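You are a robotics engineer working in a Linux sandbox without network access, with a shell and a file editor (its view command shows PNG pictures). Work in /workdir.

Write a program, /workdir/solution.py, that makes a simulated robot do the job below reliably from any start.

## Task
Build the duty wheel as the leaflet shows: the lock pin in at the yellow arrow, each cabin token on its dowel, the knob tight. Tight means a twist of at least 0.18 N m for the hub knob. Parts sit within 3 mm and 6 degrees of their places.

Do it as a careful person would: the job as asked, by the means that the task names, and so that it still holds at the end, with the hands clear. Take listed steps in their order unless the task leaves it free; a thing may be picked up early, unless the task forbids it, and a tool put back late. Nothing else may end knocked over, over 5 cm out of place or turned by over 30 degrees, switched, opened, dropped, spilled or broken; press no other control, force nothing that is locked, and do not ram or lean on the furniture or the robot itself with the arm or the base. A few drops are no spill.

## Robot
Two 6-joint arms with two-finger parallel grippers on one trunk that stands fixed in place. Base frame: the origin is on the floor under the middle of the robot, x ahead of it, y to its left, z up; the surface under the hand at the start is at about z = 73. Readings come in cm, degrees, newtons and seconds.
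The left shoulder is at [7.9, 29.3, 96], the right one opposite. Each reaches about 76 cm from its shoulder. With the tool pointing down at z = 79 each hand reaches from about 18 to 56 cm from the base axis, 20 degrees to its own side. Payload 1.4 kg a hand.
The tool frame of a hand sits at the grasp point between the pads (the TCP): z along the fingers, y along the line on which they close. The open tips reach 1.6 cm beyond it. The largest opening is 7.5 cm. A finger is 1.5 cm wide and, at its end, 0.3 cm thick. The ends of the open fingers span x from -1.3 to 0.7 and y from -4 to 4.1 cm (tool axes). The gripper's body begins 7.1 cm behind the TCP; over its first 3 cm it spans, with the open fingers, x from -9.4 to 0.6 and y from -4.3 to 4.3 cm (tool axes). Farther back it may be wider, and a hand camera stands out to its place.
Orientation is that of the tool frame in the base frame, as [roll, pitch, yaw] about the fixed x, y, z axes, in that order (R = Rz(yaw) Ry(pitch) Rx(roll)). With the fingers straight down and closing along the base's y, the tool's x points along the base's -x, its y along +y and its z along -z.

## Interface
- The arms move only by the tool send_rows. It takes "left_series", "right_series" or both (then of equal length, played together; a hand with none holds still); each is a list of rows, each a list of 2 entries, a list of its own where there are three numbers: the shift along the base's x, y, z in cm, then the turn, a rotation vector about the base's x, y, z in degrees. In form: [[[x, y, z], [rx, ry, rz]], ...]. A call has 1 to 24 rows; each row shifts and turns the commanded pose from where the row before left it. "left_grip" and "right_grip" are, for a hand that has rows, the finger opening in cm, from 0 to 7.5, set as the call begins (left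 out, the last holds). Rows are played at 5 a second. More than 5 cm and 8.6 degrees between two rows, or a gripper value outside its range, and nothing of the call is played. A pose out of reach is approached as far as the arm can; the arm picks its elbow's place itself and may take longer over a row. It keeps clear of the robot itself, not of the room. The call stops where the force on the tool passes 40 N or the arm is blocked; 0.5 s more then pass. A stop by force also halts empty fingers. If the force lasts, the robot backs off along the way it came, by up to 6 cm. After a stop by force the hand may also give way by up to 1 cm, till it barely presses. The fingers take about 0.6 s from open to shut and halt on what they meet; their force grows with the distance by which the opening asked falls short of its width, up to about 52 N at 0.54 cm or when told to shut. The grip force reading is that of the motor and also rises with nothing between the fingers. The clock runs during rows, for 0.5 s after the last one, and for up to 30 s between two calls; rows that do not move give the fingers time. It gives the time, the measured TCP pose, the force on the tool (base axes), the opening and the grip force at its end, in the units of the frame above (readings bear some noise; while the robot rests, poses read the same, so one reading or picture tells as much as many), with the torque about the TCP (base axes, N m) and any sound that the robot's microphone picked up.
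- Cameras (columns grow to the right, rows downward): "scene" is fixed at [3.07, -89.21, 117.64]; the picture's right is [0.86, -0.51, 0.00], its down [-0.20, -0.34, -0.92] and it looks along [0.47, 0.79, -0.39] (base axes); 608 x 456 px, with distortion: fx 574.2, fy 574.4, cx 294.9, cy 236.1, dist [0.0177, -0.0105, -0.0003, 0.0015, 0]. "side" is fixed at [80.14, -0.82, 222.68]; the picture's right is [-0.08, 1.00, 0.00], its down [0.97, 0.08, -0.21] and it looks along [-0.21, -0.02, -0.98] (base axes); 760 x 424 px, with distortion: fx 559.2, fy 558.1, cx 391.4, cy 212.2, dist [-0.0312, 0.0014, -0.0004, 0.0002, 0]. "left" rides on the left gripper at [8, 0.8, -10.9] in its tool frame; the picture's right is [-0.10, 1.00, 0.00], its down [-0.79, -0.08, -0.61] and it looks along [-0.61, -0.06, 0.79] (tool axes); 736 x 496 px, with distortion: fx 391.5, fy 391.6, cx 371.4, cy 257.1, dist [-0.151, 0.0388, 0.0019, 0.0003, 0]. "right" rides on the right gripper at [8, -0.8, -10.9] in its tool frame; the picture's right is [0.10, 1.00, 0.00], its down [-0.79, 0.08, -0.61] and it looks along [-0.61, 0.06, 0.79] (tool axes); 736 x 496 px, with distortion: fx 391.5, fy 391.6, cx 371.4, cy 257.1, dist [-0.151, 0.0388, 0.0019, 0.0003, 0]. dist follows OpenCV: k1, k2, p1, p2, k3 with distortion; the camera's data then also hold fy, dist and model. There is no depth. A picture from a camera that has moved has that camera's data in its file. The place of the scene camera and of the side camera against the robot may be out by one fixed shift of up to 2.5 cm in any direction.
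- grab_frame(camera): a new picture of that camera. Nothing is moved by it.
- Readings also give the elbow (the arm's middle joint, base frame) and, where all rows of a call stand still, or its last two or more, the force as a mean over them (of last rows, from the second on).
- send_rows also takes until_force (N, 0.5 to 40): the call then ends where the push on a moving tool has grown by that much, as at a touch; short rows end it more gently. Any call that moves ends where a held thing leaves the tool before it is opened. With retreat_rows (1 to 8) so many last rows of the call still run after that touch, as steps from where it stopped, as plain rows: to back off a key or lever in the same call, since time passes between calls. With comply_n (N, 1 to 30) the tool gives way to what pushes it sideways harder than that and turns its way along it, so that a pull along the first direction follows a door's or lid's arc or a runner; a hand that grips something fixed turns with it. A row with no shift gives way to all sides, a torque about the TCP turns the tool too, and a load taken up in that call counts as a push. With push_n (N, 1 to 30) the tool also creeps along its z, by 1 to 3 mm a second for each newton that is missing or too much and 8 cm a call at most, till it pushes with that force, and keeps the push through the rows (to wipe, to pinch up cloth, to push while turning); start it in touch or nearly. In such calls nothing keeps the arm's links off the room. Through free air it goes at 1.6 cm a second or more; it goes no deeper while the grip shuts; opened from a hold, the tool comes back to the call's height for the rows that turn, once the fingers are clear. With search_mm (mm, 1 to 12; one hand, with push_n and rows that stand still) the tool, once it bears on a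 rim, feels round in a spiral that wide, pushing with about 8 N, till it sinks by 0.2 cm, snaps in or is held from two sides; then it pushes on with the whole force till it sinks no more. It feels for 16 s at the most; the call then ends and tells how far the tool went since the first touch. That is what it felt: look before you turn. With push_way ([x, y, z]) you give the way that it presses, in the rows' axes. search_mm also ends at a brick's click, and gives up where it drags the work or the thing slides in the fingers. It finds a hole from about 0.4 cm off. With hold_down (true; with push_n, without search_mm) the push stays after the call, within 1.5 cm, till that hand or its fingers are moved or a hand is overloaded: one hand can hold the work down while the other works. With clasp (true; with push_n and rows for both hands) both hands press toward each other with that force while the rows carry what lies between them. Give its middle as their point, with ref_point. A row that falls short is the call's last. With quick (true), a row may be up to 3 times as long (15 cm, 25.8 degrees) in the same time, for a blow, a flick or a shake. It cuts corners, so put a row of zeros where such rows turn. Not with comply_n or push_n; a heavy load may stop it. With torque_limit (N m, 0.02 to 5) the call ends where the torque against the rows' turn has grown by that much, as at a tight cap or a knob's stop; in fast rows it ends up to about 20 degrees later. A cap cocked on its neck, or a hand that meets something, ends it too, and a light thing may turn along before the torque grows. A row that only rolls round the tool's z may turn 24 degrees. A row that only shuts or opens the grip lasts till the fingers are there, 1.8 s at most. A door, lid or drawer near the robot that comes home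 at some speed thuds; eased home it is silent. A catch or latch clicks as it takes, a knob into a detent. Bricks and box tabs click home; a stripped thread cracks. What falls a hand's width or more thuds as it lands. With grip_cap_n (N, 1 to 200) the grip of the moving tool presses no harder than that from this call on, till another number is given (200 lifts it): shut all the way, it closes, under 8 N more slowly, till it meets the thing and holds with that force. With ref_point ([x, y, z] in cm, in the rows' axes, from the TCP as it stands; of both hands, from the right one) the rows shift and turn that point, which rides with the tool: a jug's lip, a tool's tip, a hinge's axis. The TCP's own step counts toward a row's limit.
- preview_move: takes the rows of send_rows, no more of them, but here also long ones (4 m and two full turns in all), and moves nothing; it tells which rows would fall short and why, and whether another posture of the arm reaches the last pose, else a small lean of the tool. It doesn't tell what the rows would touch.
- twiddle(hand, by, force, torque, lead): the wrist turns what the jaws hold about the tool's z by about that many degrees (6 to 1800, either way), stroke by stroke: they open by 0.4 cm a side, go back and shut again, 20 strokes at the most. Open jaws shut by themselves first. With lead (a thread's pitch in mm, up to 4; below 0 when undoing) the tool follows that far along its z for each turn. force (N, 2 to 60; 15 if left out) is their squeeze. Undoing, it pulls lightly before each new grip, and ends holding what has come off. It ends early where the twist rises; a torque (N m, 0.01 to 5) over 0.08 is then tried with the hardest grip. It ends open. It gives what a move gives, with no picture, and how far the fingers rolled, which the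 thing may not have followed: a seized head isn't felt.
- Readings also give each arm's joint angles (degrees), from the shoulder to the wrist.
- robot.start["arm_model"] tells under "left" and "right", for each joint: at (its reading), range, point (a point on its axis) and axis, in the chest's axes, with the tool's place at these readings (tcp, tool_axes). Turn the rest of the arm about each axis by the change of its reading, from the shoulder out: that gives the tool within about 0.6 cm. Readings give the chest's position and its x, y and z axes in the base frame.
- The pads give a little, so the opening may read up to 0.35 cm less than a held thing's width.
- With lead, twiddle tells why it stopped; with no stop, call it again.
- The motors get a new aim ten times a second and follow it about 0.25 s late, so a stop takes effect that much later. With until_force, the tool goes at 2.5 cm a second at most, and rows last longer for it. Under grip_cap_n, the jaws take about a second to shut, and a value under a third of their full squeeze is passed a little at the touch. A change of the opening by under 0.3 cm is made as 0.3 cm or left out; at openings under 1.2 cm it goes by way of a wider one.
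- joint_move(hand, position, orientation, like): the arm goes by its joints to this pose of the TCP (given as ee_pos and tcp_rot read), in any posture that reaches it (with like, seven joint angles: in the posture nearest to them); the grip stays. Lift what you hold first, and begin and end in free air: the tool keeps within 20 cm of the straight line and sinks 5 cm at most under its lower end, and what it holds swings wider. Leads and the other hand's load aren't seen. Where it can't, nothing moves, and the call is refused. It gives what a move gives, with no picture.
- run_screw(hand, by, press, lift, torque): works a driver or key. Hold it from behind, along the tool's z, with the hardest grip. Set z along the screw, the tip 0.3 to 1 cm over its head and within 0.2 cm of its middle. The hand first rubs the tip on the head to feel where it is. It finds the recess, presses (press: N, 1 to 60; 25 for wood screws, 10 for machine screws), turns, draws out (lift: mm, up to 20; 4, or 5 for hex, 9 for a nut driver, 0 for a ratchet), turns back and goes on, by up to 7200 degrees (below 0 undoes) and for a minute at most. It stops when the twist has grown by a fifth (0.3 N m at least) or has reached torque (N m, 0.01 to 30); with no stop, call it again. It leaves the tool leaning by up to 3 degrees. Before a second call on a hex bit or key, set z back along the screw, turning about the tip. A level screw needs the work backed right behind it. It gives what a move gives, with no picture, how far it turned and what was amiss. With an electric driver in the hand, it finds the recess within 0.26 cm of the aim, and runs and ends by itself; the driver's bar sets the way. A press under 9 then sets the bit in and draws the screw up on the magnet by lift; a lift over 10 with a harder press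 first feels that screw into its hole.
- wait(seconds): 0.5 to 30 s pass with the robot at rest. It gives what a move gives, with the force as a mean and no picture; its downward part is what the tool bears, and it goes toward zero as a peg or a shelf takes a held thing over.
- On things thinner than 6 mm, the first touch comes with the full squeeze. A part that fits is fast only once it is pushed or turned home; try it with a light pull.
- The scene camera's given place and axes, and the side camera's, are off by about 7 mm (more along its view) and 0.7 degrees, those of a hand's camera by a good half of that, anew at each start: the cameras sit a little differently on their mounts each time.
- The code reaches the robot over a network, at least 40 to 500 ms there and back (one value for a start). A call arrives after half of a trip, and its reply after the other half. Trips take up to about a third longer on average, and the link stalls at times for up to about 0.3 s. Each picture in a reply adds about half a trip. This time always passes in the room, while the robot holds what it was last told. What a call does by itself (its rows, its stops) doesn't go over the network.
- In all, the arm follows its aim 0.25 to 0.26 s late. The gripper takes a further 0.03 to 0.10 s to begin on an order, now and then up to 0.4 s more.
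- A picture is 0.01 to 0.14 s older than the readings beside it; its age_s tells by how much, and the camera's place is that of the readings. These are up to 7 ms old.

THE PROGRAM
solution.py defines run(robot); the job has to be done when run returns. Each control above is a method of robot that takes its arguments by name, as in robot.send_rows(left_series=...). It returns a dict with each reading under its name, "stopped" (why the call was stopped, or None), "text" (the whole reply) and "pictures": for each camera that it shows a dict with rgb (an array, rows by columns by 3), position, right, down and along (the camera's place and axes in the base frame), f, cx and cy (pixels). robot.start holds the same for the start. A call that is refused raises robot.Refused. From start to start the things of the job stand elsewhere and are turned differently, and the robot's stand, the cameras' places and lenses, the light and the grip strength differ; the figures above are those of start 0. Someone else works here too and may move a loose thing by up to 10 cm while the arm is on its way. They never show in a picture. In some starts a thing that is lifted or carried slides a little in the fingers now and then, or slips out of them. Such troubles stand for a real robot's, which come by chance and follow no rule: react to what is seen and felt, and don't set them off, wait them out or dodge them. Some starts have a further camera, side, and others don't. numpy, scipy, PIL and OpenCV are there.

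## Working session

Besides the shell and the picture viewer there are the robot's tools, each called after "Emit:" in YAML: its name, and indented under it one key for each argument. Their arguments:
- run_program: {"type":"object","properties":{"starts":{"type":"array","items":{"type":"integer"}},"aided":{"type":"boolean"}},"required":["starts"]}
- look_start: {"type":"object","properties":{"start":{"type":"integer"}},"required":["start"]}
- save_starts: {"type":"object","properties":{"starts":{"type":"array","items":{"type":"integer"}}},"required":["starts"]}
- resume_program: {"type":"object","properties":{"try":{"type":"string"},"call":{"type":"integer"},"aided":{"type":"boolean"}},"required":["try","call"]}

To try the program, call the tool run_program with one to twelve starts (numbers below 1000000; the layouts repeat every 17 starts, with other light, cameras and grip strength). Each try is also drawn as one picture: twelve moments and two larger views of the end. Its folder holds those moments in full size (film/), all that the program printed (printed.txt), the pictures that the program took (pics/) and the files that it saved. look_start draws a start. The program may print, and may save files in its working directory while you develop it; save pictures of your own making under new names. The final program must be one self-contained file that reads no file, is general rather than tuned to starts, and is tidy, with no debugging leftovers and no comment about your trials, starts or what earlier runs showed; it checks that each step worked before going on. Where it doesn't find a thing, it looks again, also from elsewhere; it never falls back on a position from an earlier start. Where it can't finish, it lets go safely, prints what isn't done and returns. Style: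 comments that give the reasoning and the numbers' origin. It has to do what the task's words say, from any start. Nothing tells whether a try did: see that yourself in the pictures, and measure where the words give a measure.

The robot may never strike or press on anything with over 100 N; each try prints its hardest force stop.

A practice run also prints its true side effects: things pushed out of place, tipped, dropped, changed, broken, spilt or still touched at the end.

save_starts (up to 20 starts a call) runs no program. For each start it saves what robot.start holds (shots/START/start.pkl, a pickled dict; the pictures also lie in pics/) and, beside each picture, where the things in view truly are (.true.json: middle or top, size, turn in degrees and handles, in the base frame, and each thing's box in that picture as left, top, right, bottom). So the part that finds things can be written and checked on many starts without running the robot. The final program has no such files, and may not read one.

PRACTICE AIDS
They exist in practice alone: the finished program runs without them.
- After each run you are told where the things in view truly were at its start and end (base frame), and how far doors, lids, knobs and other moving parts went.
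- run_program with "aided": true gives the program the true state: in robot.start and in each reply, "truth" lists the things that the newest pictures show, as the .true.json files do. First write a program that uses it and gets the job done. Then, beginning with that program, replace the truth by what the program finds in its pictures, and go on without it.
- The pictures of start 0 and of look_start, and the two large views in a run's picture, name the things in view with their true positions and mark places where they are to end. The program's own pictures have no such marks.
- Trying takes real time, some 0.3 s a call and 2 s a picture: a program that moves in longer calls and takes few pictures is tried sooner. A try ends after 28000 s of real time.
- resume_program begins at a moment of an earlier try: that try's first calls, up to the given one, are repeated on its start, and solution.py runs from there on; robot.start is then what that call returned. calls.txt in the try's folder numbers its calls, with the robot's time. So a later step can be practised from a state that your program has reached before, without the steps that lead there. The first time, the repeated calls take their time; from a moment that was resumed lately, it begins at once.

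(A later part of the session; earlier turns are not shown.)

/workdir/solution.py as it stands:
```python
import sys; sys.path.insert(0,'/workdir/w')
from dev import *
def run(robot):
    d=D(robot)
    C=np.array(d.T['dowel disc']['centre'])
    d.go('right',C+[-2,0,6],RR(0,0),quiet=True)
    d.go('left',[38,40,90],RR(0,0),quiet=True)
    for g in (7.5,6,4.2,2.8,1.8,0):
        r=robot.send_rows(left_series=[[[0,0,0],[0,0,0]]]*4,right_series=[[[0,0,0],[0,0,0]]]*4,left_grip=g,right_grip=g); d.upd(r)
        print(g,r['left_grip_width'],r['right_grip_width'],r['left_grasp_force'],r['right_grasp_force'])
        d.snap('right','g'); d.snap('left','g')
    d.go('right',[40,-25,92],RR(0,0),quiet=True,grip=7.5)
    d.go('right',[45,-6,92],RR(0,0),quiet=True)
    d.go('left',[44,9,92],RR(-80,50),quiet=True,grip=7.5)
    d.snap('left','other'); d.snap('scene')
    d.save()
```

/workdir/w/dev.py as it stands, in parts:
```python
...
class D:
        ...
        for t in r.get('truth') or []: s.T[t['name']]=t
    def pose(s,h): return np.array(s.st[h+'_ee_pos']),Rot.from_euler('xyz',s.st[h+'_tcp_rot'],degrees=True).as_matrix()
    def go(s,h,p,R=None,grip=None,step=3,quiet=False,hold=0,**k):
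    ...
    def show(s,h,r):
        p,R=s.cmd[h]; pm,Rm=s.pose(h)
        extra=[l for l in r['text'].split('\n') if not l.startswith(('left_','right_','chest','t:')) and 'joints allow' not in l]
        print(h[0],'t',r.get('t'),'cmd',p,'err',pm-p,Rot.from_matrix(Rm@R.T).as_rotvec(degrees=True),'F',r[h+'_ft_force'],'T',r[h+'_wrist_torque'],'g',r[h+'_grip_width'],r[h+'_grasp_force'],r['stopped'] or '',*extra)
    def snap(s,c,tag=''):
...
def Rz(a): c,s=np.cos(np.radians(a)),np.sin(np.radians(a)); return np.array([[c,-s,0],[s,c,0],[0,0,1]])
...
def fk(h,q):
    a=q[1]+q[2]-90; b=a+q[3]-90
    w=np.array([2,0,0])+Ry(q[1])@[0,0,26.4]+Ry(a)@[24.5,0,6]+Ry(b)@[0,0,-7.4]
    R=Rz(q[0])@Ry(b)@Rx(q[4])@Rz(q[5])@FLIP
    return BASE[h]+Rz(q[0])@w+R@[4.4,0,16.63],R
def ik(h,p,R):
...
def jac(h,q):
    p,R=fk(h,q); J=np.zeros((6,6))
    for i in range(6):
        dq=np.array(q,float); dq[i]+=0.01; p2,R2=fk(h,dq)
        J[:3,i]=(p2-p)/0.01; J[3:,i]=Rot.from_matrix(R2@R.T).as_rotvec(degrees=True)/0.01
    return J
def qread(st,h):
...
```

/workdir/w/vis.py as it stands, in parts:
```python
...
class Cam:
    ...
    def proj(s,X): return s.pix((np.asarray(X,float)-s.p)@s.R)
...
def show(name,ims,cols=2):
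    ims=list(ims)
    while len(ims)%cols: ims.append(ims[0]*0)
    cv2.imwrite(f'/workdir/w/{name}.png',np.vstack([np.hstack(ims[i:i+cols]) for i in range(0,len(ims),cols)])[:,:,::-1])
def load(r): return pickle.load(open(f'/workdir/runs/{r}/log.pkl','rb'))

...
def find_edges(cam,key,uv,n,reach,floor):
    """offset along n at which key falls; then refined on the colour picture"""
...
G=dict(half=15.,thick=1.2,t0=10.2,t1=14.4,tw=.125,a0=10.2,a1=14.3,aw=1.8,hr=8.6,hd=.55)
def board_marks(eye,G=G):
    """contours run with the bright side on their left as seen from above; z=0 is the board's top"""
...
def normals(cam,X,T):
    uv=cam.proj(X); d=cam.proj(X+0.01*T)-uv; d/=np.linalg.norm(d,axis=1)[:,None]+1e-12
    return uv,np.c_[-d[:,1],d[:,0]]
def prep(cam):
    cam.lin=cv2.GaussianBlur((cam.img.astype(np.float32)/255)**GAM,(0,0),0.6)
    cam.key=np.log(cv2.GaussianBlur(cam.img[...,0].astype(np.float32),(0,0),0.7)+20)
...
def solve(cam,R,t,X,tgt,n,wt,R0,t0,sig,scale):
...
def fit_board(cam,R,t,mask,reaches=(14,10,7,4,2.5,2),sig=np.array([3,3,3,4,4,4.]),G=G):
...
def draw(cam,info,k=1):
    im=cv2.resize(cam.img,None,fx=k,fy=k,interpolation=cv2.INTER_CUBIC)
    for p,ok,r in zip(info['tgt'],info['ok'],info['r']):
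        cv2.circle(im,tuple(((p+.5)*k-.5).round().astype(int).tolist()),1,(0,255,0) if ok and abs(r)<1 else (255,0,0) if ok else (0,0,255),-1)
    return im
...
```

Emit:
run_program:
  starts: [0]
  aided: true

```text
start 0: the program ran to its end; ended at 26 s after 25 calls; force stops 0; side effects: none; picture: runs/008_start0/film.png
truly, at the start (base frame, cm): duty board middle [58.4, -7.9, 76.2], turned -89.0 degrees; spacer ring middle [76.3, 38.5, 73.4], turned 67.0 degrees; brass collar middle [60.7, 11.9, 73.4], turned -41.0 degrees; dowel disc middle [48.6, -40.0, 74.2], turned 155.0 degrees; lock pin middle [65.2, -39.7, 75.7], turned -122.0 degrees; blue cabin token middle [42.1, 24.1, 73.7], turned -107.0 degrees; yellow cabin token middle [51.4, 14.2, 73.7], turned 142.0 degrees; red cabin token middle [32.9, 30.6, 73.7], turned -29.0 degrees; green cabin token middle [32.8, 10.3, 73.7], turned 84.0 degrees; purple cabin token middle [47.4, 34.0, 73.7], turned 19.0 degrees; orange cabin token middle [42.3, 14.8, 73.7], turned -143.0 degrees; hub knob middle [58.6, 30.4, 74.1], turned -72.0 degrees; pin holder middle [67.5, -28.0, 74.6], turned -90.0 degrees
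truly, at the end (base frame, cm): duty board middle [58.4, -7.9, 76.2], turned -89.0 degrees; spacer ring middle [76.3, 38.5, 73.4], turned 67.0 degrees; brass collar middle [60.7, 11.9, 73.4], turned -41.0 degrees; dowel disc middle [54.7, -45.3, 74.2], turned 153.0 degrees; lock pin middle [65.2, -39.7, 75.7], turned -122.0 degrees; blue cabin token middle [42.1, 24.1, 73.7], turned -107.0 degrees; yellow cabin token middle [51.4, 14.2, 73.7], turned 142.0 degrees; red cabin token middle [32.9, 30.6, 73.7], turned -29.0 degrees; green cabin token middle [32.8, 10.3, 73.7], turned 84.0 degrees; purple cabin token middle [47.4, 34.0, 73.7], turned 19.0 degrees; orange cabin token middle [42.3, 14.8, 73.7], turned -143.0 degrees; hub knob middle [58.6, 30.4, 74.1], turned -72.0 degrees; pin holder middle [67.5, -28.0, 74.6], turned -90.0 degrees; leaflet middle [86.8, -11.3, 86.3], turned -92.0 degrees
7.5 7.5 7.5 0.1 0.0
6 6.0 6.0 0.2 0.0
4.2 4.2 4.2 0.1 0.0
2.8 2.81 2.81 0.1 0.0
1.8 1.8 1.8 0.1 0.2
0 0.0 0.0 40.6 40.2
```

```bash
cd /workdir/w; python3 -c "
from vis import *
L=load('008_start0'); ims=[]
def grid(i):
    im=cv2.resize(np.ascontiguousarray(L[i]['pic']['rgb'][190:490,80:680]),None,fx=1.5,fy=1.5,interpolation=cv2.INTER_CUBIC)
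    im=(255*(im/255.)**.6).astype(np.uint8)
    for x in range(100,680,50): cv2.putText(im,str(x),(int((x-80)*1.5),12),0,.4,(255,0,0)); im[::5,int((x-80)*1.5)]=(255,0,0)
    for y in range(200,490,50): cv2.putText(im,str(y),(0,int((y-190)*1.5)),0,.4,(255,0,0)); im[int((y-190)*1.5),::5]=(255,0,0)
    return im
show('a',[grid(0),grid(1),grid(8),grid(9)]); show('b',[L[12]['pic']['rgb'][::-1,::-1]],1)"
```

```text
(no output)
```

View /workdir/w/a.png

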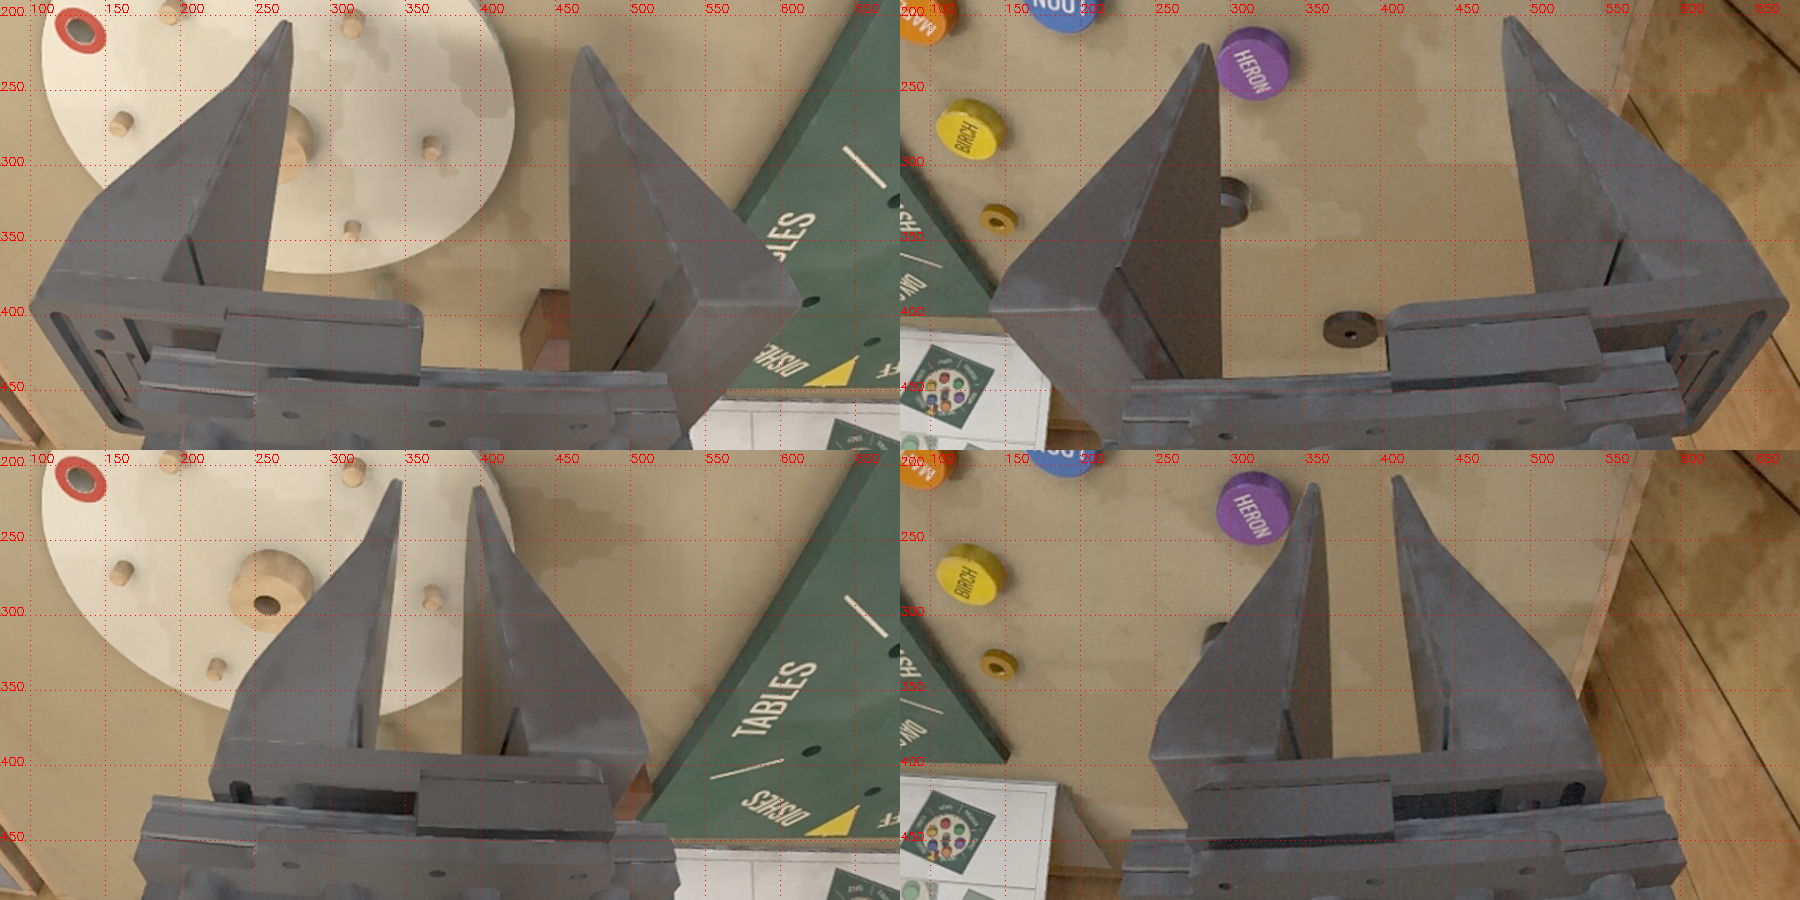

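View /workdir/w/b.png

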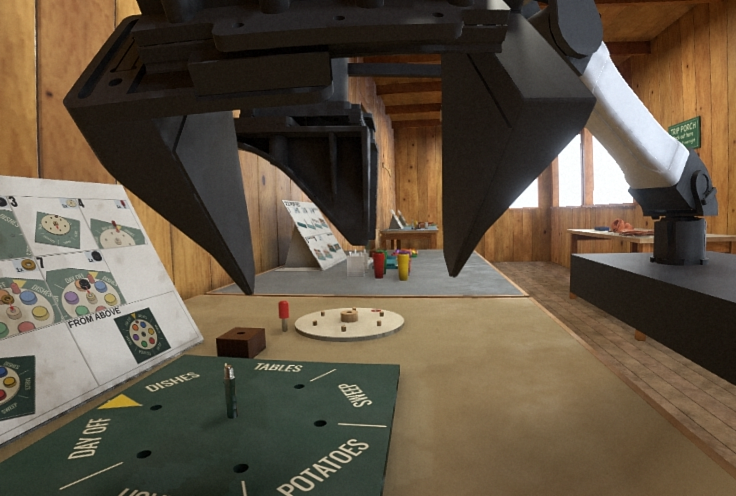

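```bash
cd /workdir/w; cat > t2.py <<'E'
from vis import *
from scipy.optimize import least_squares
L=load('008_start0')
def toolcam(pic,st,h):
    c=Cam(pic); Rm=Rot.from_euler('xyz',st[h+'_tcp_rot'],degrees=True).as_matrix()
    c.p=Rm.T@(c.p-st[h+'_ee_pos']); c.R=Rm.T@c.R; return c
for i in (0,1): 
    c=toolcam(L[i]['pic'],L[i]['st'],L[i]['cam']); print(c.p,np.round(c.R.T,4).tolist())
# hand-read vertices: cam, opening, side, name, pixel
P=[(0,-1,'A',269,204),(0,1,'A',469.5,221),(8,-1,'A',343,210),(8,1,'A',399,214.5),(1,-1,'A',284,219),(1,1,'A',486,201.5),(9,-1,'A',355,212.5),(9,1,'A',410,207.5),
(0,-1,'K',241,242),(0,1,'K',497,264),(8,-1,'K',324,252),(8,1,'K',417,255),(1,-1,'K',256,264),(1,1,'K',516,241),(9,-1,'K',338,253),(9,1,'K',431,250),
(0,-1,'O',136,328),(8,-1,'O',243,342),(1,1,'O',629,328),(9,1,'O',521,340),
(0,1,'C',612,395),(8,1,'C',511,390),(1,-1,'C',141,396),(9,-1,'C',246,388),
(0,-1,'D',100,393),(8,-1,'D',219,410),(1,1,'D',672,395),(9,1,'D',549,405),
(0,1,'B',460,255),(1,-1,'B',292,255),(0,-1,'B',273,240),(1,1,'B',483,238),(8,1,'B',390,245),(9,-1,'B',362,245),
(0,1,'E',545,391),(8,1,'E',432,392),(1,-1,'E',221,395),(9,-1,'E',330,392)]
names='AKOCDBE'
def res(x):
    out=[]
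    for i,s,n,u,v in P:
        h=L[i]['cam']; c=toolcam(L[i]['pic'],L[i]['st'],h); c.p=c.p+x[i%2*3:i%2*3+3]
        V=x[6+3*names.index(n):][:3]; w=L[i]['st'][h+'_grip_width']
        out+=list((c.proj([V[0],s*(w/2+V[1]),V[2]])-[u,v])*(1 if n in'ACDE' else .3))
    return np.r_[out,x[:6]/.3]
r=least_squares(res,np.r_[np.zeros(6),np.tile([0,.5,0],7)]); print(r.x[:6]); print(dict(zip(names,r.x[6:].reshape(-1,3).round(2).tolist()))); print(r.fun.round(1))
E
python3 t2.py
```

```text
[  8.05  -0.92 -10.95] [[0.0953, 0.9955, 0.0003], [-0.788, 0.0756, -0.611], [-0.6082, 0.058, 0.7916]]
[  8.01   0.89 -11.01] [[-0.0986, 0.9951, -0.0008], [-0.7879, -0.0785, -0.6108], [-0.6078, -0.0596, 0.7918]]
[ 0.06  0.18 -0.11 -0.06 -0.61  0.11]
{'A': [0.24, 0.19, 2.05], 'K': [0.16, 0.66, -0.5], 'O': [0.18, 2.41, -4.61], 'C': [0.21, 2.56, -5.71], 'D': [0.04, 2.53, -6.48], 'B': [-1.0, 0.01, 1.47], 'E': [0.1, 0.55, -5.7]}
[ 1.1  0.2 -0.1 -0.5  1.5  0.3  1.   0.4 -0.4 -0.2  0.2  0.2  0.8 -0.3  2.  -0.  -0.1  0.4 -0.2 -0.3  0.6 -0.4  0.3  0.8  0.5 -0.6  0.6  0.1  0.5  0.6  0.6 -0.7 -0.
  0.6  0.1 -0.3  0.   0.1  0.1 -0.4  0.6 -3.3  2.   1.6  1.  -2.   1.7  3.4 -1.8  1.2  0.3 -1.5 -1.5 -1.6  0.   1.8  0.2 -0.4  0.2 -0.8  0.1 -0.2 -0.1 -0.2  0.6  1.2
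  0.5  0.5 -4.3  2.2  0.4 -0.8 -4.5  0.2  0.7 -1.4  0.2  0.6 -0.4 -0.2 -2.   0.4]
```

```bash
cd /workdir/w; cat > t3.py <<'E'
from vis import *
from scipy.optimize import least_squares
def toolcam(pic,st,h):
    c=Cam(pic); Rm=Rot.from_euler('xyz',st[h+'_tcp_rot'],degrees=True).as_matrix()
    s=1 if h=='left' else -1
    c.p=np.array([8,.8*s,-10.9]); c.R=Rm.T@c.R; prep(c); return c
V=[]
for s in range(17):
    d=pickle.load(open(f'../shots/{s}/start.pkl','rb'))
    for j,h in enumerate(('right','left')): V.append((toolcam(d['pictures'][h],d,h),7.5,2*s+j))
print('mean R', [np.mean([v[0].R.T for v in V[j::2]],0).round(4).tolist() for j in (0,1)],np.std([v[0].R.T for v in V[0::2]],0).max())
for l in load('008_start0')[2:10]: V.append((toolcam(l['pic'],l['st'],l['cam']),l['st'][l['cam']+'_grip_width'],int(l['cam']=='left')))
S0=np.array([[.3,1.85,-3.6],[.3,.62,-.75],[.35,.28,1.62],[.3,.05,1.65],[-.9,0,1.1],[-4.5,0,-2.]])
def model(S,w):
    X=[];T=[]
    for s in(1,-1):
        P=(S+[0,w/2,0])*[1,s,1]
        for k,n in enumerate((8,8,1,5,8)):
            f=np.linspace(.15,.85,n) if n>1 else np.array([.5])
            X.append(P[k]+(P[k+1]-P[k])*f[:,None]); T.append(np.tile((P[k+1]-P[k])*-s,(n,1)))
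    return np.vstack(X),np.vstack(T)
S=S0.copy(); M=np.zeros((34,3))
for rnd in range(3):
    obs=[]
    for c,w,m in V:
        X,T=model(S,w); t=M[m]
        for reach in ((25,14,8,4,3) if rnd==0 else (6,3)):
            uv,n=normals(c,X+t,T); off,ok=find_edges(c,-c.key,uv,n,reach,.12)
            _,t,r,H=solve(c,np.eye(3),t,X,uv+n*off[:,None],n,ok*1.,np.eye(3),np.zeros(3),np.r_[.5,.5,.5,1e-3,1e-3,1e-3],reach*.6)
        M[m]=t; obs.append((uv+n*off[:,None],n,ok))
    def res(x):
        S=x[:18].reshape(-1,3); M=x[18:].reshape(-1,3); out=[]
        for (c,w,m),(tg,n,ok) in zip(V,obs): out.append(((c.proj(model(S,w)[0]+M[m])-tg)*n).sum(1)[ok])
        return np.r_[np.concatenate(out),(S-S0).ravel()/.3,np.median(M,0)*0+M.mean(0)*30,M.ravel()/.6]
    r=least_squares(res,np.r_[S.ravel(),M.ravel()],loss='cauchy',f_scale=1,max_nfev=15); S=r.x[:18].reshape(-1,3); M=r.x[18:].reshape(-1,3)
    print(S.round(2).tolist(),np.median(abs(r.fun)))
print(M.T, [int(o[2].sum()) for o in obs])
ims=[]
for k in (0,1,6,7,40,41):
    c,w,m=V[k]; X,T=model(S,w); ims.append(draw(c,dict(tgt=c.proj(X+M[m]),ok=obs[k][2],r=np.zeros(len(X))),2)[360:700,400:1100])
show('a',ims)
E
python3 t3.py
```

```text
mean R [[[0.0977, 0.9952, -0.0003], [-0.787, 0.0771, -0.6121], [-0.6091, 0.06, 0.7908]], [[-0.0977, 0.9952, -0.0001], [-0.7869, -0.0773, -0.6122], [-0.6092, -0.0597, 0.7907]]] 0.0011004927480272768
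[[0.44, 1.66, -3.62], [0.35, 0.64, -0.86], [0.06, 0.47, 1.72], [0.21, 0.15, 2.19], [-0.94, 0.12, 2.16], [-4.43, -0.05, -2.08]] 0.4917979201205773
[[0.12, 1.97, -3.56], [0.38, 0.6, -1.05], [-0.49, 0.83, 2.29], [0.09, 0.26, 2.44], [-1.63, 0.33, 2.87], [-4.33, -0.04, -2.12]] 0.4790932670092849
[[0.19, 1.87, -3.58], [0.27, 0.63, -0.85], [-0.49, 0.94, 1.63], [-0.05, 0.33, 2.76], [-1.78, 0.34, 2.91], [-3.71, -0.15, -2.05]] 0.42103073352747433
[[-0.45 -0.31  0.56  0.46 -1.23  0.24  0.38  0.1   0.09 -0.48  0.76  0.53 -0.05  1.12  0.2  -0.44  0.04  0.3  -1.23 -0.38  0.9  -0.62 -0.39 -0.65 -0.69 -0.95 -0.26
   0.34  1.05 -0.41  0.41  0.9  -0.46  0.46]
 [-0.95 -0.38  0.19 -0.98  0.46 -0.63 -0.81  0.1   0.9  -0.74  0.14 -0.14  0.53  0.28  0.13 -0.61 -0.49  0.02  0.21 -0.7  -0.05 -0.44  0.69 -1.17  0.53 -0.26  0.06
  -0.18 -0.11  0.08 -0.07  0.39  0.33 -0.69]
 [-0.38  0.09 -0.33 -0.94  2.02  0.23 -0.05 -0.46  1.01  0.27 -1.13 -1.12  2.04 -0.8   0.23 -0.1  -0.12 -0.51  0.88  0.51 -1.59 -0.06  0.77 -1.39  1.03  1.72 -0.02
  -1.24 -1.02  0.02 -0.05  0.    0.86 -0.26]] [4, 12, 24, 13, 28, 12, 20, 10, 36, 7, 19, 11, 20, 6, 30, 24, 27, 13, 26, 21, 28, 6, 26, 16, 37, 26, 23, 7, 16, 5, 21, 10, 12, 13, 2, 9, 9, 14, 13, 15, 10, 17]
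```

View /workdir/w/a.png

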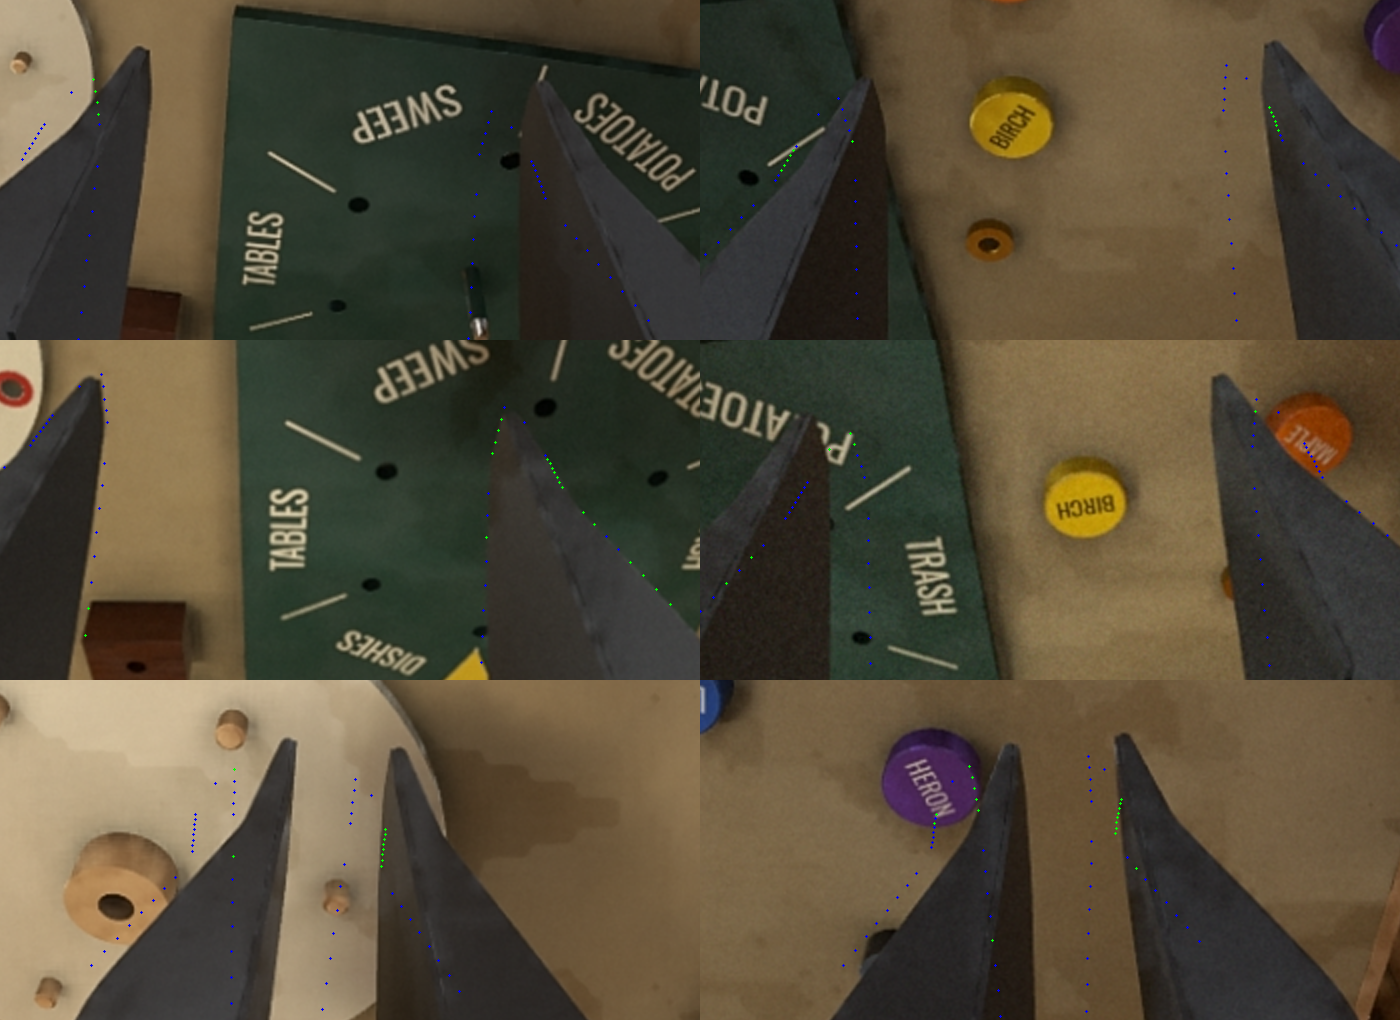

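```bash
cd /workdir/w; sed -i 's/(P\[k+1\]-P\[k\])\*-s/(P[k+1]-P[k])*s/' t3.py; python3 t3.py; python3 -c "
from vis import *
for h in ('right','left'):
  o=[]
  for s in range(17):
    d=pickle.load(open(f'../shots/{s}/start.pkl','rb')); c=Cam(d['pictures'][h]); Rm=Rot.from_euler('xyz',d[h+'_tcp_rot'],degrees=True).as_matrix()
    o.append(np.r_[Rm.T@(c.p-d[h+'_ee_pos']),c.f,c.c,c.d[:2]*100])
  print(np.mean(o,0),np.std(o,0))
"
```

```text
mean R [[[0.0977, 0.9952, -0.0003], [-0.787, 0.0771, -0.6121], [-0.6091, 0.06, 0.7908]], [[-0.0977, 0.9952, -0.0001], [-0.7869, -0.0773, -0.6122], [-0.6092, -0.0597, 0.7907]]] 0.0011004927480272768
[[0.36, 1.79, -3.56], [0.33, 0.73, -0.93], [0.31, 0.3, 1.63], [0.33, 0.03, 1.81], [-0.96, -0.03, 1.44], [-4.35, 0.14, -2.18]] 0.2748327732222197
[[0.48, 1.82, -3.58], [0.48, 0.76, -1.04], [0.46, 0.26, 1.81], [0.41, 0.02, 1.76], [-0.88, -0.03, 1.47], [-4.06, 0.13, -2.18]] 0.2598962927467395
[[0.49, 1.81, -3.59], [0.48, 0.76, -1.04], [0.45, 0.31, 1.56], [0.5, 0.03, 1.84], [-0.9, -0.03, 1.45], [-4.06, 0.13, -2.15]] 0.2648240348334783
[[-0.24 -0.04 -0.    0.1   0.36  0.35  0.14  0.3   0.13  0.54  0.38 -0.36  0.63 -0.18  0.34  0.24  0.11 -0.39 -0.92 -0.23 -0.33 -0.01 -0.28  0.76 -0.43  0.11 -0.46
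  -0.42  0.07 -0.05 -0.26 -0.29  0.26  0.35]
 [-0.05  0.49  0.37  0.21 -0.62 -0.21 -0.85 -0.57  0.17 -0.53  0.37 -0.18 -0.16  0.18 -0.14  0.14 -0.67 -0.2  -0.12  0.17  0.23  0.42 -0.33 -0.35  0.31  0.25 -0.07
  -0.23  0.38 -0.07 -0.19 -0.24 -0.47 -0.13]
 [ 0.42  0.2   0.15 -0.43 -1.04  0.33 -0.06  0.05  0.54 -0.73 -0.87  0.73  0.12  0.8  -0.42 -0.94 -0.59  0.21 -0.05  0.27  0.08  0.25  0.63 -0.16  0.21 -0.25  0.03
   0.01 -0.24 -0.08  0.56  0.52  0.21 -0.55]] [35, 40, 30, 56, 35, 40, 31, 42, 35, 54, 37, 58, 35, 39, 38, 35, 32, 37, 44, 34, 30, 30, 32, 60, 36, 29, 35, 56, 35, 54, 31, 59, 48, 42, 56, 59, 57, 58, 55, 58, 60, 58]
[  8.03  -0.81 -10.96 391.5  391.6  371.4  257.1  -15.1    3.88] [0.13 0.13 0.02 0.   0.   0.   0.   0.   0.  ]
[  8.     0.81 -11.02 391.5  391.6  371.4  257.1  -15.1    3.88] [0.06 0.07 0.02 0.   0.   0.   0.   0.   0.  ]
```

View /workdir/w/a.png

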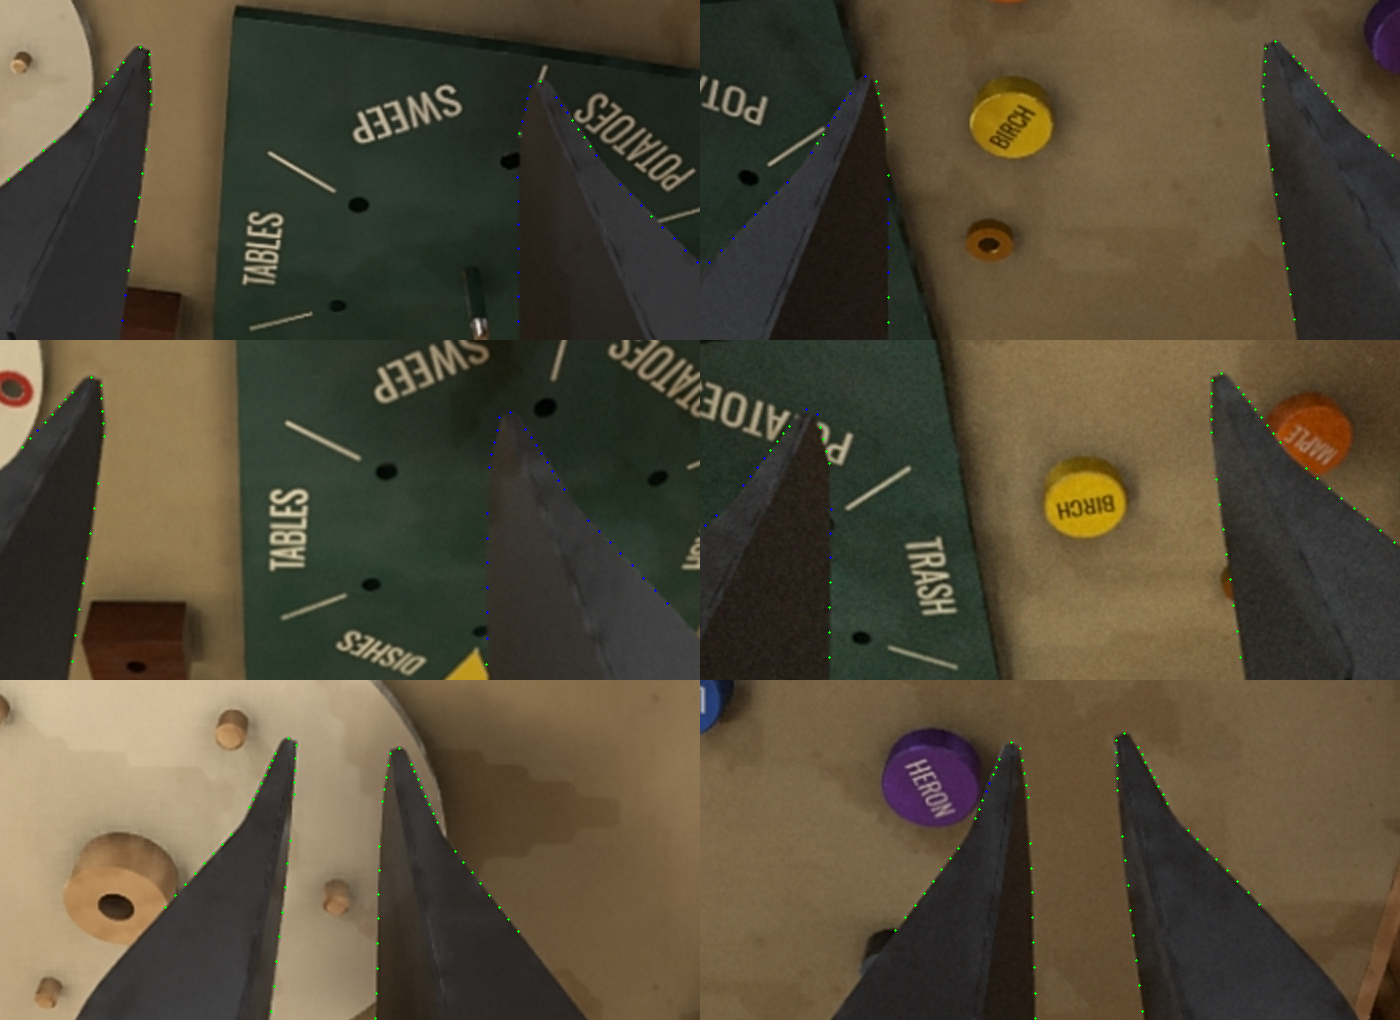

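```bash
cd /workdir/w; cat >> vis.py <<'E'
FINGER=np.array([[0.49,1.81,-3.59],[0.48,0.76,-1.04],[0.46,0.28,1.7],[0.46,0.02,1.76],[-0.9,-0.03,1.45],[-4.06,0.13,-2.15]])
def mount0(h):
    s=1 if h=='left' else -1
    u,_,vt=np.linalg.svd(np.array([[-.0977*s,.9952,0],[-.787,-.0772*s,-.6121],[-.6091,-.06*s,.7908]]).T)
    return np.array([8,.8*s,-10.9]),u@vt
def finger_marks(w):
    X=[];T=[]
    for s in(1,-1):
        P=(FINGER+[0,w/2,0])*[1,s,1]
        for k,n in ((0,8),(1,8),(3,5),(4,8)):
            f=np.linspace(.15,.85,n); X.append(P[k]+(P[k+1]-P[k])*f[:,None]); T.append(np.tile((P[k+1]-P[k])*s,(n,1)))
    return np.vstack(X),np.vstack(T)
def fit_mount(pics,h,w=7.5):
    cs=[]
    for p in pics: c=Cam(p); c.p,c.R=mount0(h); prep(c); cs.append(c)
    X,T=finger_marks(w); t=np.zeros(3)
    for reach in (25,14,8,4,3):
        uv,n=normals(c,X+t,T); o=[find_edges(c,-c.key,uv,n,reach,.12) for c in cs]; k=len(cs)
        _,t,r,H=solve(c,np.eye(3),t,np.tile(X,(k,1)),np.vstack([uv+n*a[:,None] for a,b in o]),np.tile(n,(k,1)),np.concatenate([b for a,b in o])*1.,np.eye(3),np.zeros(3),np.r_[.5,.5,.5,1e-3,1e-3,1e-3],reach*.6)
    return mount0(h)[0]-t
def hand_mask(pic,h,mp,w,grow=4):
    c=Cam(pic); c.p,c.R=mp,mount0(h)[1]; m=np.zeros(c.img.shape[:2],np.uint8)
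    P=np.vstack([FINGER[::-1],[[.4,2.6,-4.8],[.4,2.7,-6.5],[.4,-.1,-6.5],[-8,0,-6.5]]])
    for s in(1,-1):
        Q=c.proj((P+[0,w/2,0])*[1,s,1])
        for idx in([1,2,3,4],[0,1,4,5,8],[0,5,6,7,8,9]): cv2.fillConvexPoly(m,cv2.convexHull(Q[idx].round().astype(np.int32)),1)
    m[int(c.proj([.4,0,-5.6])[1]):]=1
    return cv2.dilate(m,np.ones((2*grow+1,)*2)).astype(np.float32)
E
cat > t4.py <<'E'
from vis import *
import vis,sys
from scipy.optimize import least_squares
if len(sys.argv)>1: vis.GAM=float(sys.argv[1])
fits=pickle.load(open('fits.pkl','rb')); LL={r:load(r) for r in('007_start0','007_start3')}
MP={(r,h):fit_mount([l['pic'] for l in L if l['cam']==h][::3],h) for r,L in LL.items() for h in('left','right')}; print(MP)
cams=[]
for run,i,R,t,_ in fits:
    l=LL[run][i]; c=Cam(l['pic']); prep(c); cams.append([c,hand_mask(l['pic'],l['cam'],MP[run,l['cam']],7.5),R,t])
keys=['thick','t0','t1','tw','a0','a1','aw','hr','hd']
for it in range(3):
    A=[];b=[];infos=[]
    for cm in cams:
        c,m,R,t=cm; R,t,f=fit_board(c,R,t,m,(12,8,4,2.5,2) if it==0 else (3,2,2),G=G); cm[2:]=R,t; infos.append(f)
        good=f['ok']&(abs(f['r'])<2)
        if good.mean()<.7: continue
        eye=R.T@(c.p-t); W=f['X']@R.T; uv=c.proj(W+t); n=f['n']
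        g=np.stack([((c.proj(W+t+0.001*e)-uv)*n).sum(1)/0.001 for e in np.eye(3)],1); J=np.c_[g,np.cross(W,g)]
        K=[]
        for k in keys:
            G2=dict(G); G2[k]+=1e-5; K.append(((c.proj(board_marks(eye,G2)[0][f['idx']]@R.T+t)-uv)*n).sum(1)/1e-5)
        K=np.c_[np.array(K).T,np.ones(len(W)),((c.proj(W+t)-c.c)*n).sum(1)/100]; w=(good/(1+f['r']**2))[:,None]
        P=np.eye(len(W))-(J*w)@np.linalg.pinv(J*w); A.append(P@(K*w)); b.append(P@(f['r']*w[:,0]))
    d=np.linalg.lstsq(np.vstack(A),np.concatenate(b),rcond=None)[0]
    for k,x in zip(keys,d): G[k]+=x
    print(len(A),{k:round(float(v),3) for k,v in G.items()},'bias px, focal %',d[-2:].round(3))
    print({k:np.round([np.median(x:=np.concatenate([f['r'][f['ok']&(f['kind']==k)] for f in infos])),1.48*np.median(abs(x))],2).tolist() for k in('tick','arrow','edge','foot','hole')})
out=[]
for (run,i,*_),(c,m,R,t),f in zip(fits,cams,infos):
    l=LL[run][i]; good=f['ok']&(abs(f['r'])<1.5)
    out.append(dict(run=run,h=l['cam'],q=qread(l['st'],l['cam']),qc=ik(l['cam'],*l['cmd'][l['cam']]),p=R.T@(c.p-t),R=R.T@c.R,good=good.mean(),mp=MP[run,l['cam']],B=l['truth']['duty board']))
pickle.dump(out,open('cal.pkl','wb'))
E
python3 t4.py 2.2; python3 t4.py 1
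```

```text
{('007_start0', 'left'): array([  8.06,   0.29, -11.11]), ('007_start0', 'right'): array([  8.25,  -0.78, -11.33]), ('007_start3', 'left'): array([  7.72,   1.33, -10.9 ]), ('007_start3', 'right'): array([  7.85,   0.03, -10.83])}
83 {'half': 15.0, 'thick': 1.233, 't0': 10.285, 't1': 14.461, 'tw': 0.077, 'a0': 10.5, 'a1': 14.288, 'aw': 1.719, 'hr': 8.587, 'hd': 0.613} bias px, focal % [0.39 0.13]
{'tick': [-0.05, 0.42], 'arrow': [-0.3, 0.74], 'edge': [0.12, 0.25], 'foot': [-0.09, 0.38], 'hole': [-0.4, 0.66]}
83 {'half': 15.0, 'thick': 1.242, 't0': 10.296, 't1': 14.542, 'tw': 0.077, 'a0': 10.556, 'a1': 14.328, 'aw': 1.736, 'hr': 8.587, 'hd': 0.625} bias px, focal % [0.3  0.13]
{'tick': [0.35, 0.54], 'arrow': [0.19, 0.34], 'edge': [0.07, 0.18], 'foot': [-0.05, 0.31], 'hole': [0.2, 0.43]}
83 {'half': 15.0, 'thick': 1.247, 't0': 10.299, 't1': 14.564, 'tw': 0.077, 'a0': 10.569, 'a1': 14.333, 'aw': 1.74, 'hr': 8.586, 'hd': 0.629} bias px, focal % [0.3  0.14]
{'tick': [0.36, 0.55], 'arrow': [0.25, 0.4], 'edge': [0.07, 0.18], 'foot': [-0.01, 0.33], 'hole': [0.31, 0.51]}
{('007_start0', 'left'): array([  8.06,   0.29, -11.07]), ('007_start0', 'right'): array([  8.25,  -0.78, -11.29]), ('007_start3', 'left'): array([  7.72,   1.33, -10.86]), ('007_start3', 'right'): array([  7.85,   0.03, -10.79])}
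83 {'half': 15.0, 'thick': 1.218, 't0': 10.279, 't1': 14.473, 'tw': 0.083, 'a0': 10.458, 'a1': 14.322, 'aw': 1.754, 'hr': 8.589, 'hd': 0.599} bias px, focal % [0.44 0.09]
{'tick': [0.04, 0.41], 'arrow': [-0.14, 0.62], 'edge': [0.12, 0.24], 'foot': [-0.08, 0.32], 'hole': [-0.09, 0.41]}
83 {'half': 15.0, 'thick': 1.225, 't0': 10.29, 't1': 14.556, 'tw': 0.081, 'a0': 10.511, 'a1': 14.354, 'aw': 1.769, 'hr': 8.59, 'hd': 0.608} bias px, focal % [0.39 0.1 ]
{'tick': [0.4, 0.61], 'arrow': [0.25, 0.41], 'edge': [0.06, 0.17], 'foot': [-0.06, 0.28], 'hole': [0.35, 0.56]}
83 {'half': 15.0, 'thick': 1.23, 't0': 10.293, 't1': 14.579, 'tw': 0.081, 'a0': 10.52, 'a1': 14.36, 'aw': 1.774, 'hr': 8.59, 'hd': 0.611} bias px, focal % [0.39 0.11]
{'tick': [0.43, 0.65], 'arrow': [0.31, 0.48], 'edge': [0.06, 0.17], 'foot': [-0.01, 0.28], 'hole': [0.43, 0.65]}
```

```bash
cd /workdir/w; sed -i "s/^G=dict(.*/G=dict(half=15.,thick=1.2,t0=10.26,t1=14.6,tw=.1,a0=10.42,a1=14.38,aw=1.8,hr=8.6,hd=.6)/" vis.py; cat > t5.py <<'E'
from vis import *
from scipy.optimize import least_squares
D=[d for d in pickle.load(open('cal.pkl','rb')) if d['good']>.75]
def torques(h,q):
    a=np.radians(q[1]); b=np.radians(q[1]+q[2]-90); c=b+np.radians(q[3]-90)
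    return np.array([np.sin(a),np.cos(b),-np.sin(c)])
for run in('007_start0','007_start3'):
  for h in('right','left'):
    S=[d for d in D if d['run']==run and d['h']==h]; B=S[0]['B']
    for mode in('off','off+sag','off+play','all'):
        def res(x,raw=False):
            out=[]; RB=Rz(B['yaw']+x[2]); tB=np.r_[np.array(B['centre'][:2])+x[:2],74.2]
            for d in S:
                q=d['q']+x[3:9]; u=torques(h,d['q'])
                if mode in('off+sag','all'): q=q+np.array([0,x[12]*u[0]+x[13]*u[1],x[14]*u[1],x[15]*u[2],0,0])
                if mode in('off+play','all'): q=q+x[16:22]*np.sign(d['qc']-d['q'])
                p,R=fk(h,q); Rc=R@Rot.from_rotvec(x[9:12],degrees=True).as_matrix()@mount0(h)[1]; pc=p+R@d['mp']
                Rm=RB@d['R']; pm=RB@d['p']+tB
                tip=Rc.T@(p-pc)
                out.append(np.r_[pm+Rm@tip-p,Rot.from_matrix(Rm@Rc.T).as_rotvec(degrees=True)])
            out=np.array(out)
            if raw: return out
            return np.r_[(out/[.1,.1,.1,.2,.2,.2]).ravel(),x[:2]/.03,x[2]/.3,x[3:9]/3,x[9:12]/.5,x[12:]/2]
        r=least_squares(res,np.zeros(22),loss='soft_l1'); o=res(r.x,True)
        print(run[-2:],h,mode,len(S),'rms',o.std(0),'\n    off',r.x[3:9],'rot',r.x[9:12],'sag',r.x[12:16],'play',r.x[16:22])
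E
python3 t5.py
```

```text
t0 right off 21 rms [0.09 0.13 0.08 0.15 0.11 0.17] 
    off [ 0.78 -0.26  0.87 -0.42 -1.29  2.69] rot [ 0.05 -0.38 -0.19] sag [0. 0. 0. 0.] play [0. 0. 0. 0. 0. 0.]
t0 right off+sag 21 rms [0.07 0.14 0.07 0.16 0.11 0.17] 
    off [ 0.79  0.65 -0.17 -0.61 -1.3   2.75] rot [ 0.03 -0.37 -0.15] sag [ 0.02 -1.09  1.29  0.37] play [0. 0. 0. 0. 0. 0.]
t0 right off+play 21 rms [0.08 0.12 0.06 0.13 0.11 0.11] 
    off [ 0.73 -0.15  0.71 -0.31 -1.27  2.65] rot [ 0.05 -0.46 -0.27] sag [-0.  0.  0. -0.] play [-0.1  -0.06 -0.01  0.01 -0.08  0.06]
t0 right all 21 rms [0.07 0.12 0.06 0.13 0.1  0.11] 
    off [ 0.74  0.44 -0.32 -0.54 -1.29  2.72] rot [ 0.02 -0.44 -0.22] sag [ 0.08 -0.83  1.35  0.41] play [-0.1  -0.04  0.03  0.01 -0.08  0.06]
t0 left off 22 rms [0.14 0.11 0.12 0.1  0.08 0.12] 
    off [ 0.41 -0.8   2.01 -1.42 -0.51  1.65] rot [-0.35 -0.25  0.01] sag [0. 0. 0. 0.] play [0. 0. 0. 0. 0. 0.]
t0 left off+sag 22 rms [0.12 0.13 0.09 0.12 0.1  0.12] 
    off [ 0.3   0.41  0.67 -1.92 -0.45  1.8 ] rot [-0.34 -0.24  0.03] sag [ 0.99 -2.61  2.4   0.34] play [0. 0. 0. 0. 0. 0.]
t0 left off+play 22 rms [0.1  0.1  0.11 0.08 0.08 0.07] 
    off [ 0.47 -0.61  1.73 -1.25 -0.52  1.51] rot [-0.31 -0.33 -0.06] sag [-0. -0.  0. -0.] play [-0.09 -0.06 -0.05  0.02 -0.1   0.03]
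t0 left all 22 rms [0.11 0.12 0.09 0.09 0.09 0.08] 
    off [ 0.34  0.3   0.73 -1.83 -0.45  1.7 ] rot [-0.28 -0.33 -0.  ] sag [ 0.91 -2.24  2.05  0.53] play [-0.07 -0.04 -0.06 -0.02 -0.1   0.04]
t3 right off 20 rms [0.12 0.15 0.1  0.08 0.09 0.21] 
    off [-0.32  0.    0.3  -3.32 -0.23 -3.27] rot [-0.09 -0.47  0.34] sag [0. 0. 0. 0.] play [0. 0. 0. 0. 0. 0.]
t3 right off+sag 20 rms [0.13 0.17 0.09 0.09 0.08 0.21] 
    off [-0.23  0.1   0.1  -3.6  -0.21 -3.16] rot [-0.09 -0.45  0.4 ] sag [ 0.42 -0.74  0.8   0.24] play [0. 0. 0. 0. 0. 0.]
t3 right off+play 20 rms [0.09 0.1  0.09 0.08 0.08 0.13] 
    off [-0.4   0.12  0.13 -3.21 -0.24 -3.14] rot [-0.12 -0.54  0.45] sag [ 0. -0. -0.  0.] play [-0.17 -0.06 -0.07 -0.03 -0.09 -0.01]
t3 right all 20 rms [0.11 0.12 0.09 0.08 0.07 0.13] 
    off [-0.35 -0.06  0.15 -3.42 -0.23 -3.05] rot [-0.13 -0.52  0.48] sag [ 0.33 -0.25  0.35  0.26] play [-0.17 -0.07 -0.06 -0.02 -0.09 -0.01]
t3 left off 20 rms [0.11 0.11 0.17 0.1  0.14 0.2 ] 
    off [ 0.72  0.86 -0.37  2.3  -0.25 -0.94] rot [-0.24 -0.28 -0.36] sag [0. 0. 0. 0.] play [0. 0. 0. 0. 0. 0.]
t3 left off+sag 20 rms [0.12 0.12 0.13 0.13 0.13 0.2 ] 
    off [ 0.84  1.49 -0.1   2.59 -0.2  -1.04] rot [-0.17 -0.3  -0.4 ] sag [-0.75  0.21 -1.06 -0.18] play [0. 0. 0. 0. 0. 0.]
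t3 left off+play 20 rms [0.09 0.08 0.15 0.12 0.1  0.1 ] 
    off [ 0.78  1.19 -0.87  2.48 -0.18 -0.83] rot [-0.18 -0.28 -0.3 ] sag [-0. -0.  0.  0.] play [-0.17 -0.08  0.07  0.02 -0.04 -0.02]
t3 left all 20 rms [0.1  0.08 0.11 0.13 0.13 0.1 ] 
    off [ 0.83  1.37 -0.45  2.61 -0.18 -0.92] rot [-0.17 -0.29 -0.35] sag [-0.68  0.42 -0.82 -0.08] play [-0.17 -0.07  0.02  0.01 -0.02 -0.01]
```

```bash
cd /workdir/w; python3 -c "
from vis import *
o=pickle.load(open('../runs/004_start0/id.pkl','rb')); E=[];T=[]
for t in o:
    J=jac('right',t[3]); E.append(t[2]-t[3]); T.append(J[:3].T@np.array(t[4])*.573+J[3:].T@np.array(t[5]))
E=np.array(E);T=np.array(T)
for j in range(6):
    k=np.polyfit(E[:,j],T[:,j],1); print(j,k*[57.3,1],np.std(T[:,j]-np.polyval(k,E[:,j])))
print(np.c_[E[:,1],T[:,1],E[:,2],T[:,2],E[:,3],T[:,3]][::2].T)
"
```

```text
0 [-14.56   0.01] 0.2050211147482263
1 [-13.34   0.11] 0.40178024166514537
2 [-24.84   0.05] 0.45273508205295593
3 [-12.33   0.03] 0.32480092712288655
4 [-2.32  0.01] 0.07629351052300645
5 [-1.7 -0. ] 0.030987442064782864
[[ 1.12  0.44 -0.1  -0.69 -1.17 -1.7  -1.74 -1.17 -0.53  0.05  0.61  1.1   1.51  1.46  1.16  1.35  1.24  0.69  0.16 -0.42 -0.94 -1.52 -1.71 -1.66]
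 [ 0.16  0.61  0.98  0.74  1.03  0.67  0.21  0.44 -0.52 -0.51 -0.44 -0.44 -0.38 -0.77 -0.36  0.11  0.03  0.27  0.36  0.69  0.91  0.55  0.06 -0.09]
 [-1.1  -1.06 -0.8  -1.15 -1.51 -1.39 -0.85 -0.23  0.22  0.74  0.56  1.1   1.02  1.07  1.17  0.95  0.51 -0.12 -0.77 -1.17 -1.18 -1.19 -0.9  -0.91]
 [ 0.95  1.25  1.27  0.72  0.91  0.41  0.14 -0.05 -0.64 -0.86 -0.51 -0.33 -0.11 -0.65 -0.15  0.3   0.39  0.38  0.89  1.12  0.85  0.55 -0.28 -0.59]
 [-1.48 -1.64 -1.68 -1.68 -1.41 -1.42 -0.87  0.35  1.34  1.43  1.33  1.23  1.2   1.15  0.73  0.81  0.5  -0.59 -1.45 -1.45 -1.41 -1.18 -1.07 -1.01]
 [ 0.87  0.93  0.76  0.35  0.39  0.08  0.04 -0.28 -0.43 -0.63 -0.29 -0.07  0.08 -0.26  0.04  0.24  0.35  0.22  0.73  0.75  0.36  0.27 -0.29 -0.52]]
```

```bash
cd /workdir/runs; for r in 006_start0 007_start0 007_start3; do stat -c '%y %n' $r/solution.py $r/*.pkl $r/film.png; done; du -sh .; df -h /workdir | tail -1
```

```text
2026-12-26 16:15:23.834960474 +0000 006_start0/solution.py
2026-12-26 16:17:13.600914525 +0000 006_start0/id.pkl
1970-01-01 00:00:00.000000000 +0000 006_start0/film.png
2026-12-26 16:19:17.788266751 +0000 007_start0/solution.py
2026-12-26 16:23:45.871224148 +0000 007_start0/log.pkl
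1970-01-01 00:00:00.000000000 +0000 007_start0/film.png
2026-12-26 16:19:19.541662495 +0000 007_start3/solution.py
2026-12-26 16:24:04.111224918 +0000 007_start3/log.pkl
1970-01-01 00:00:00.000000000 +0000 007_start3/film.png
248M	.
/dev/vda        252G  1.7G   80G   3% /
```

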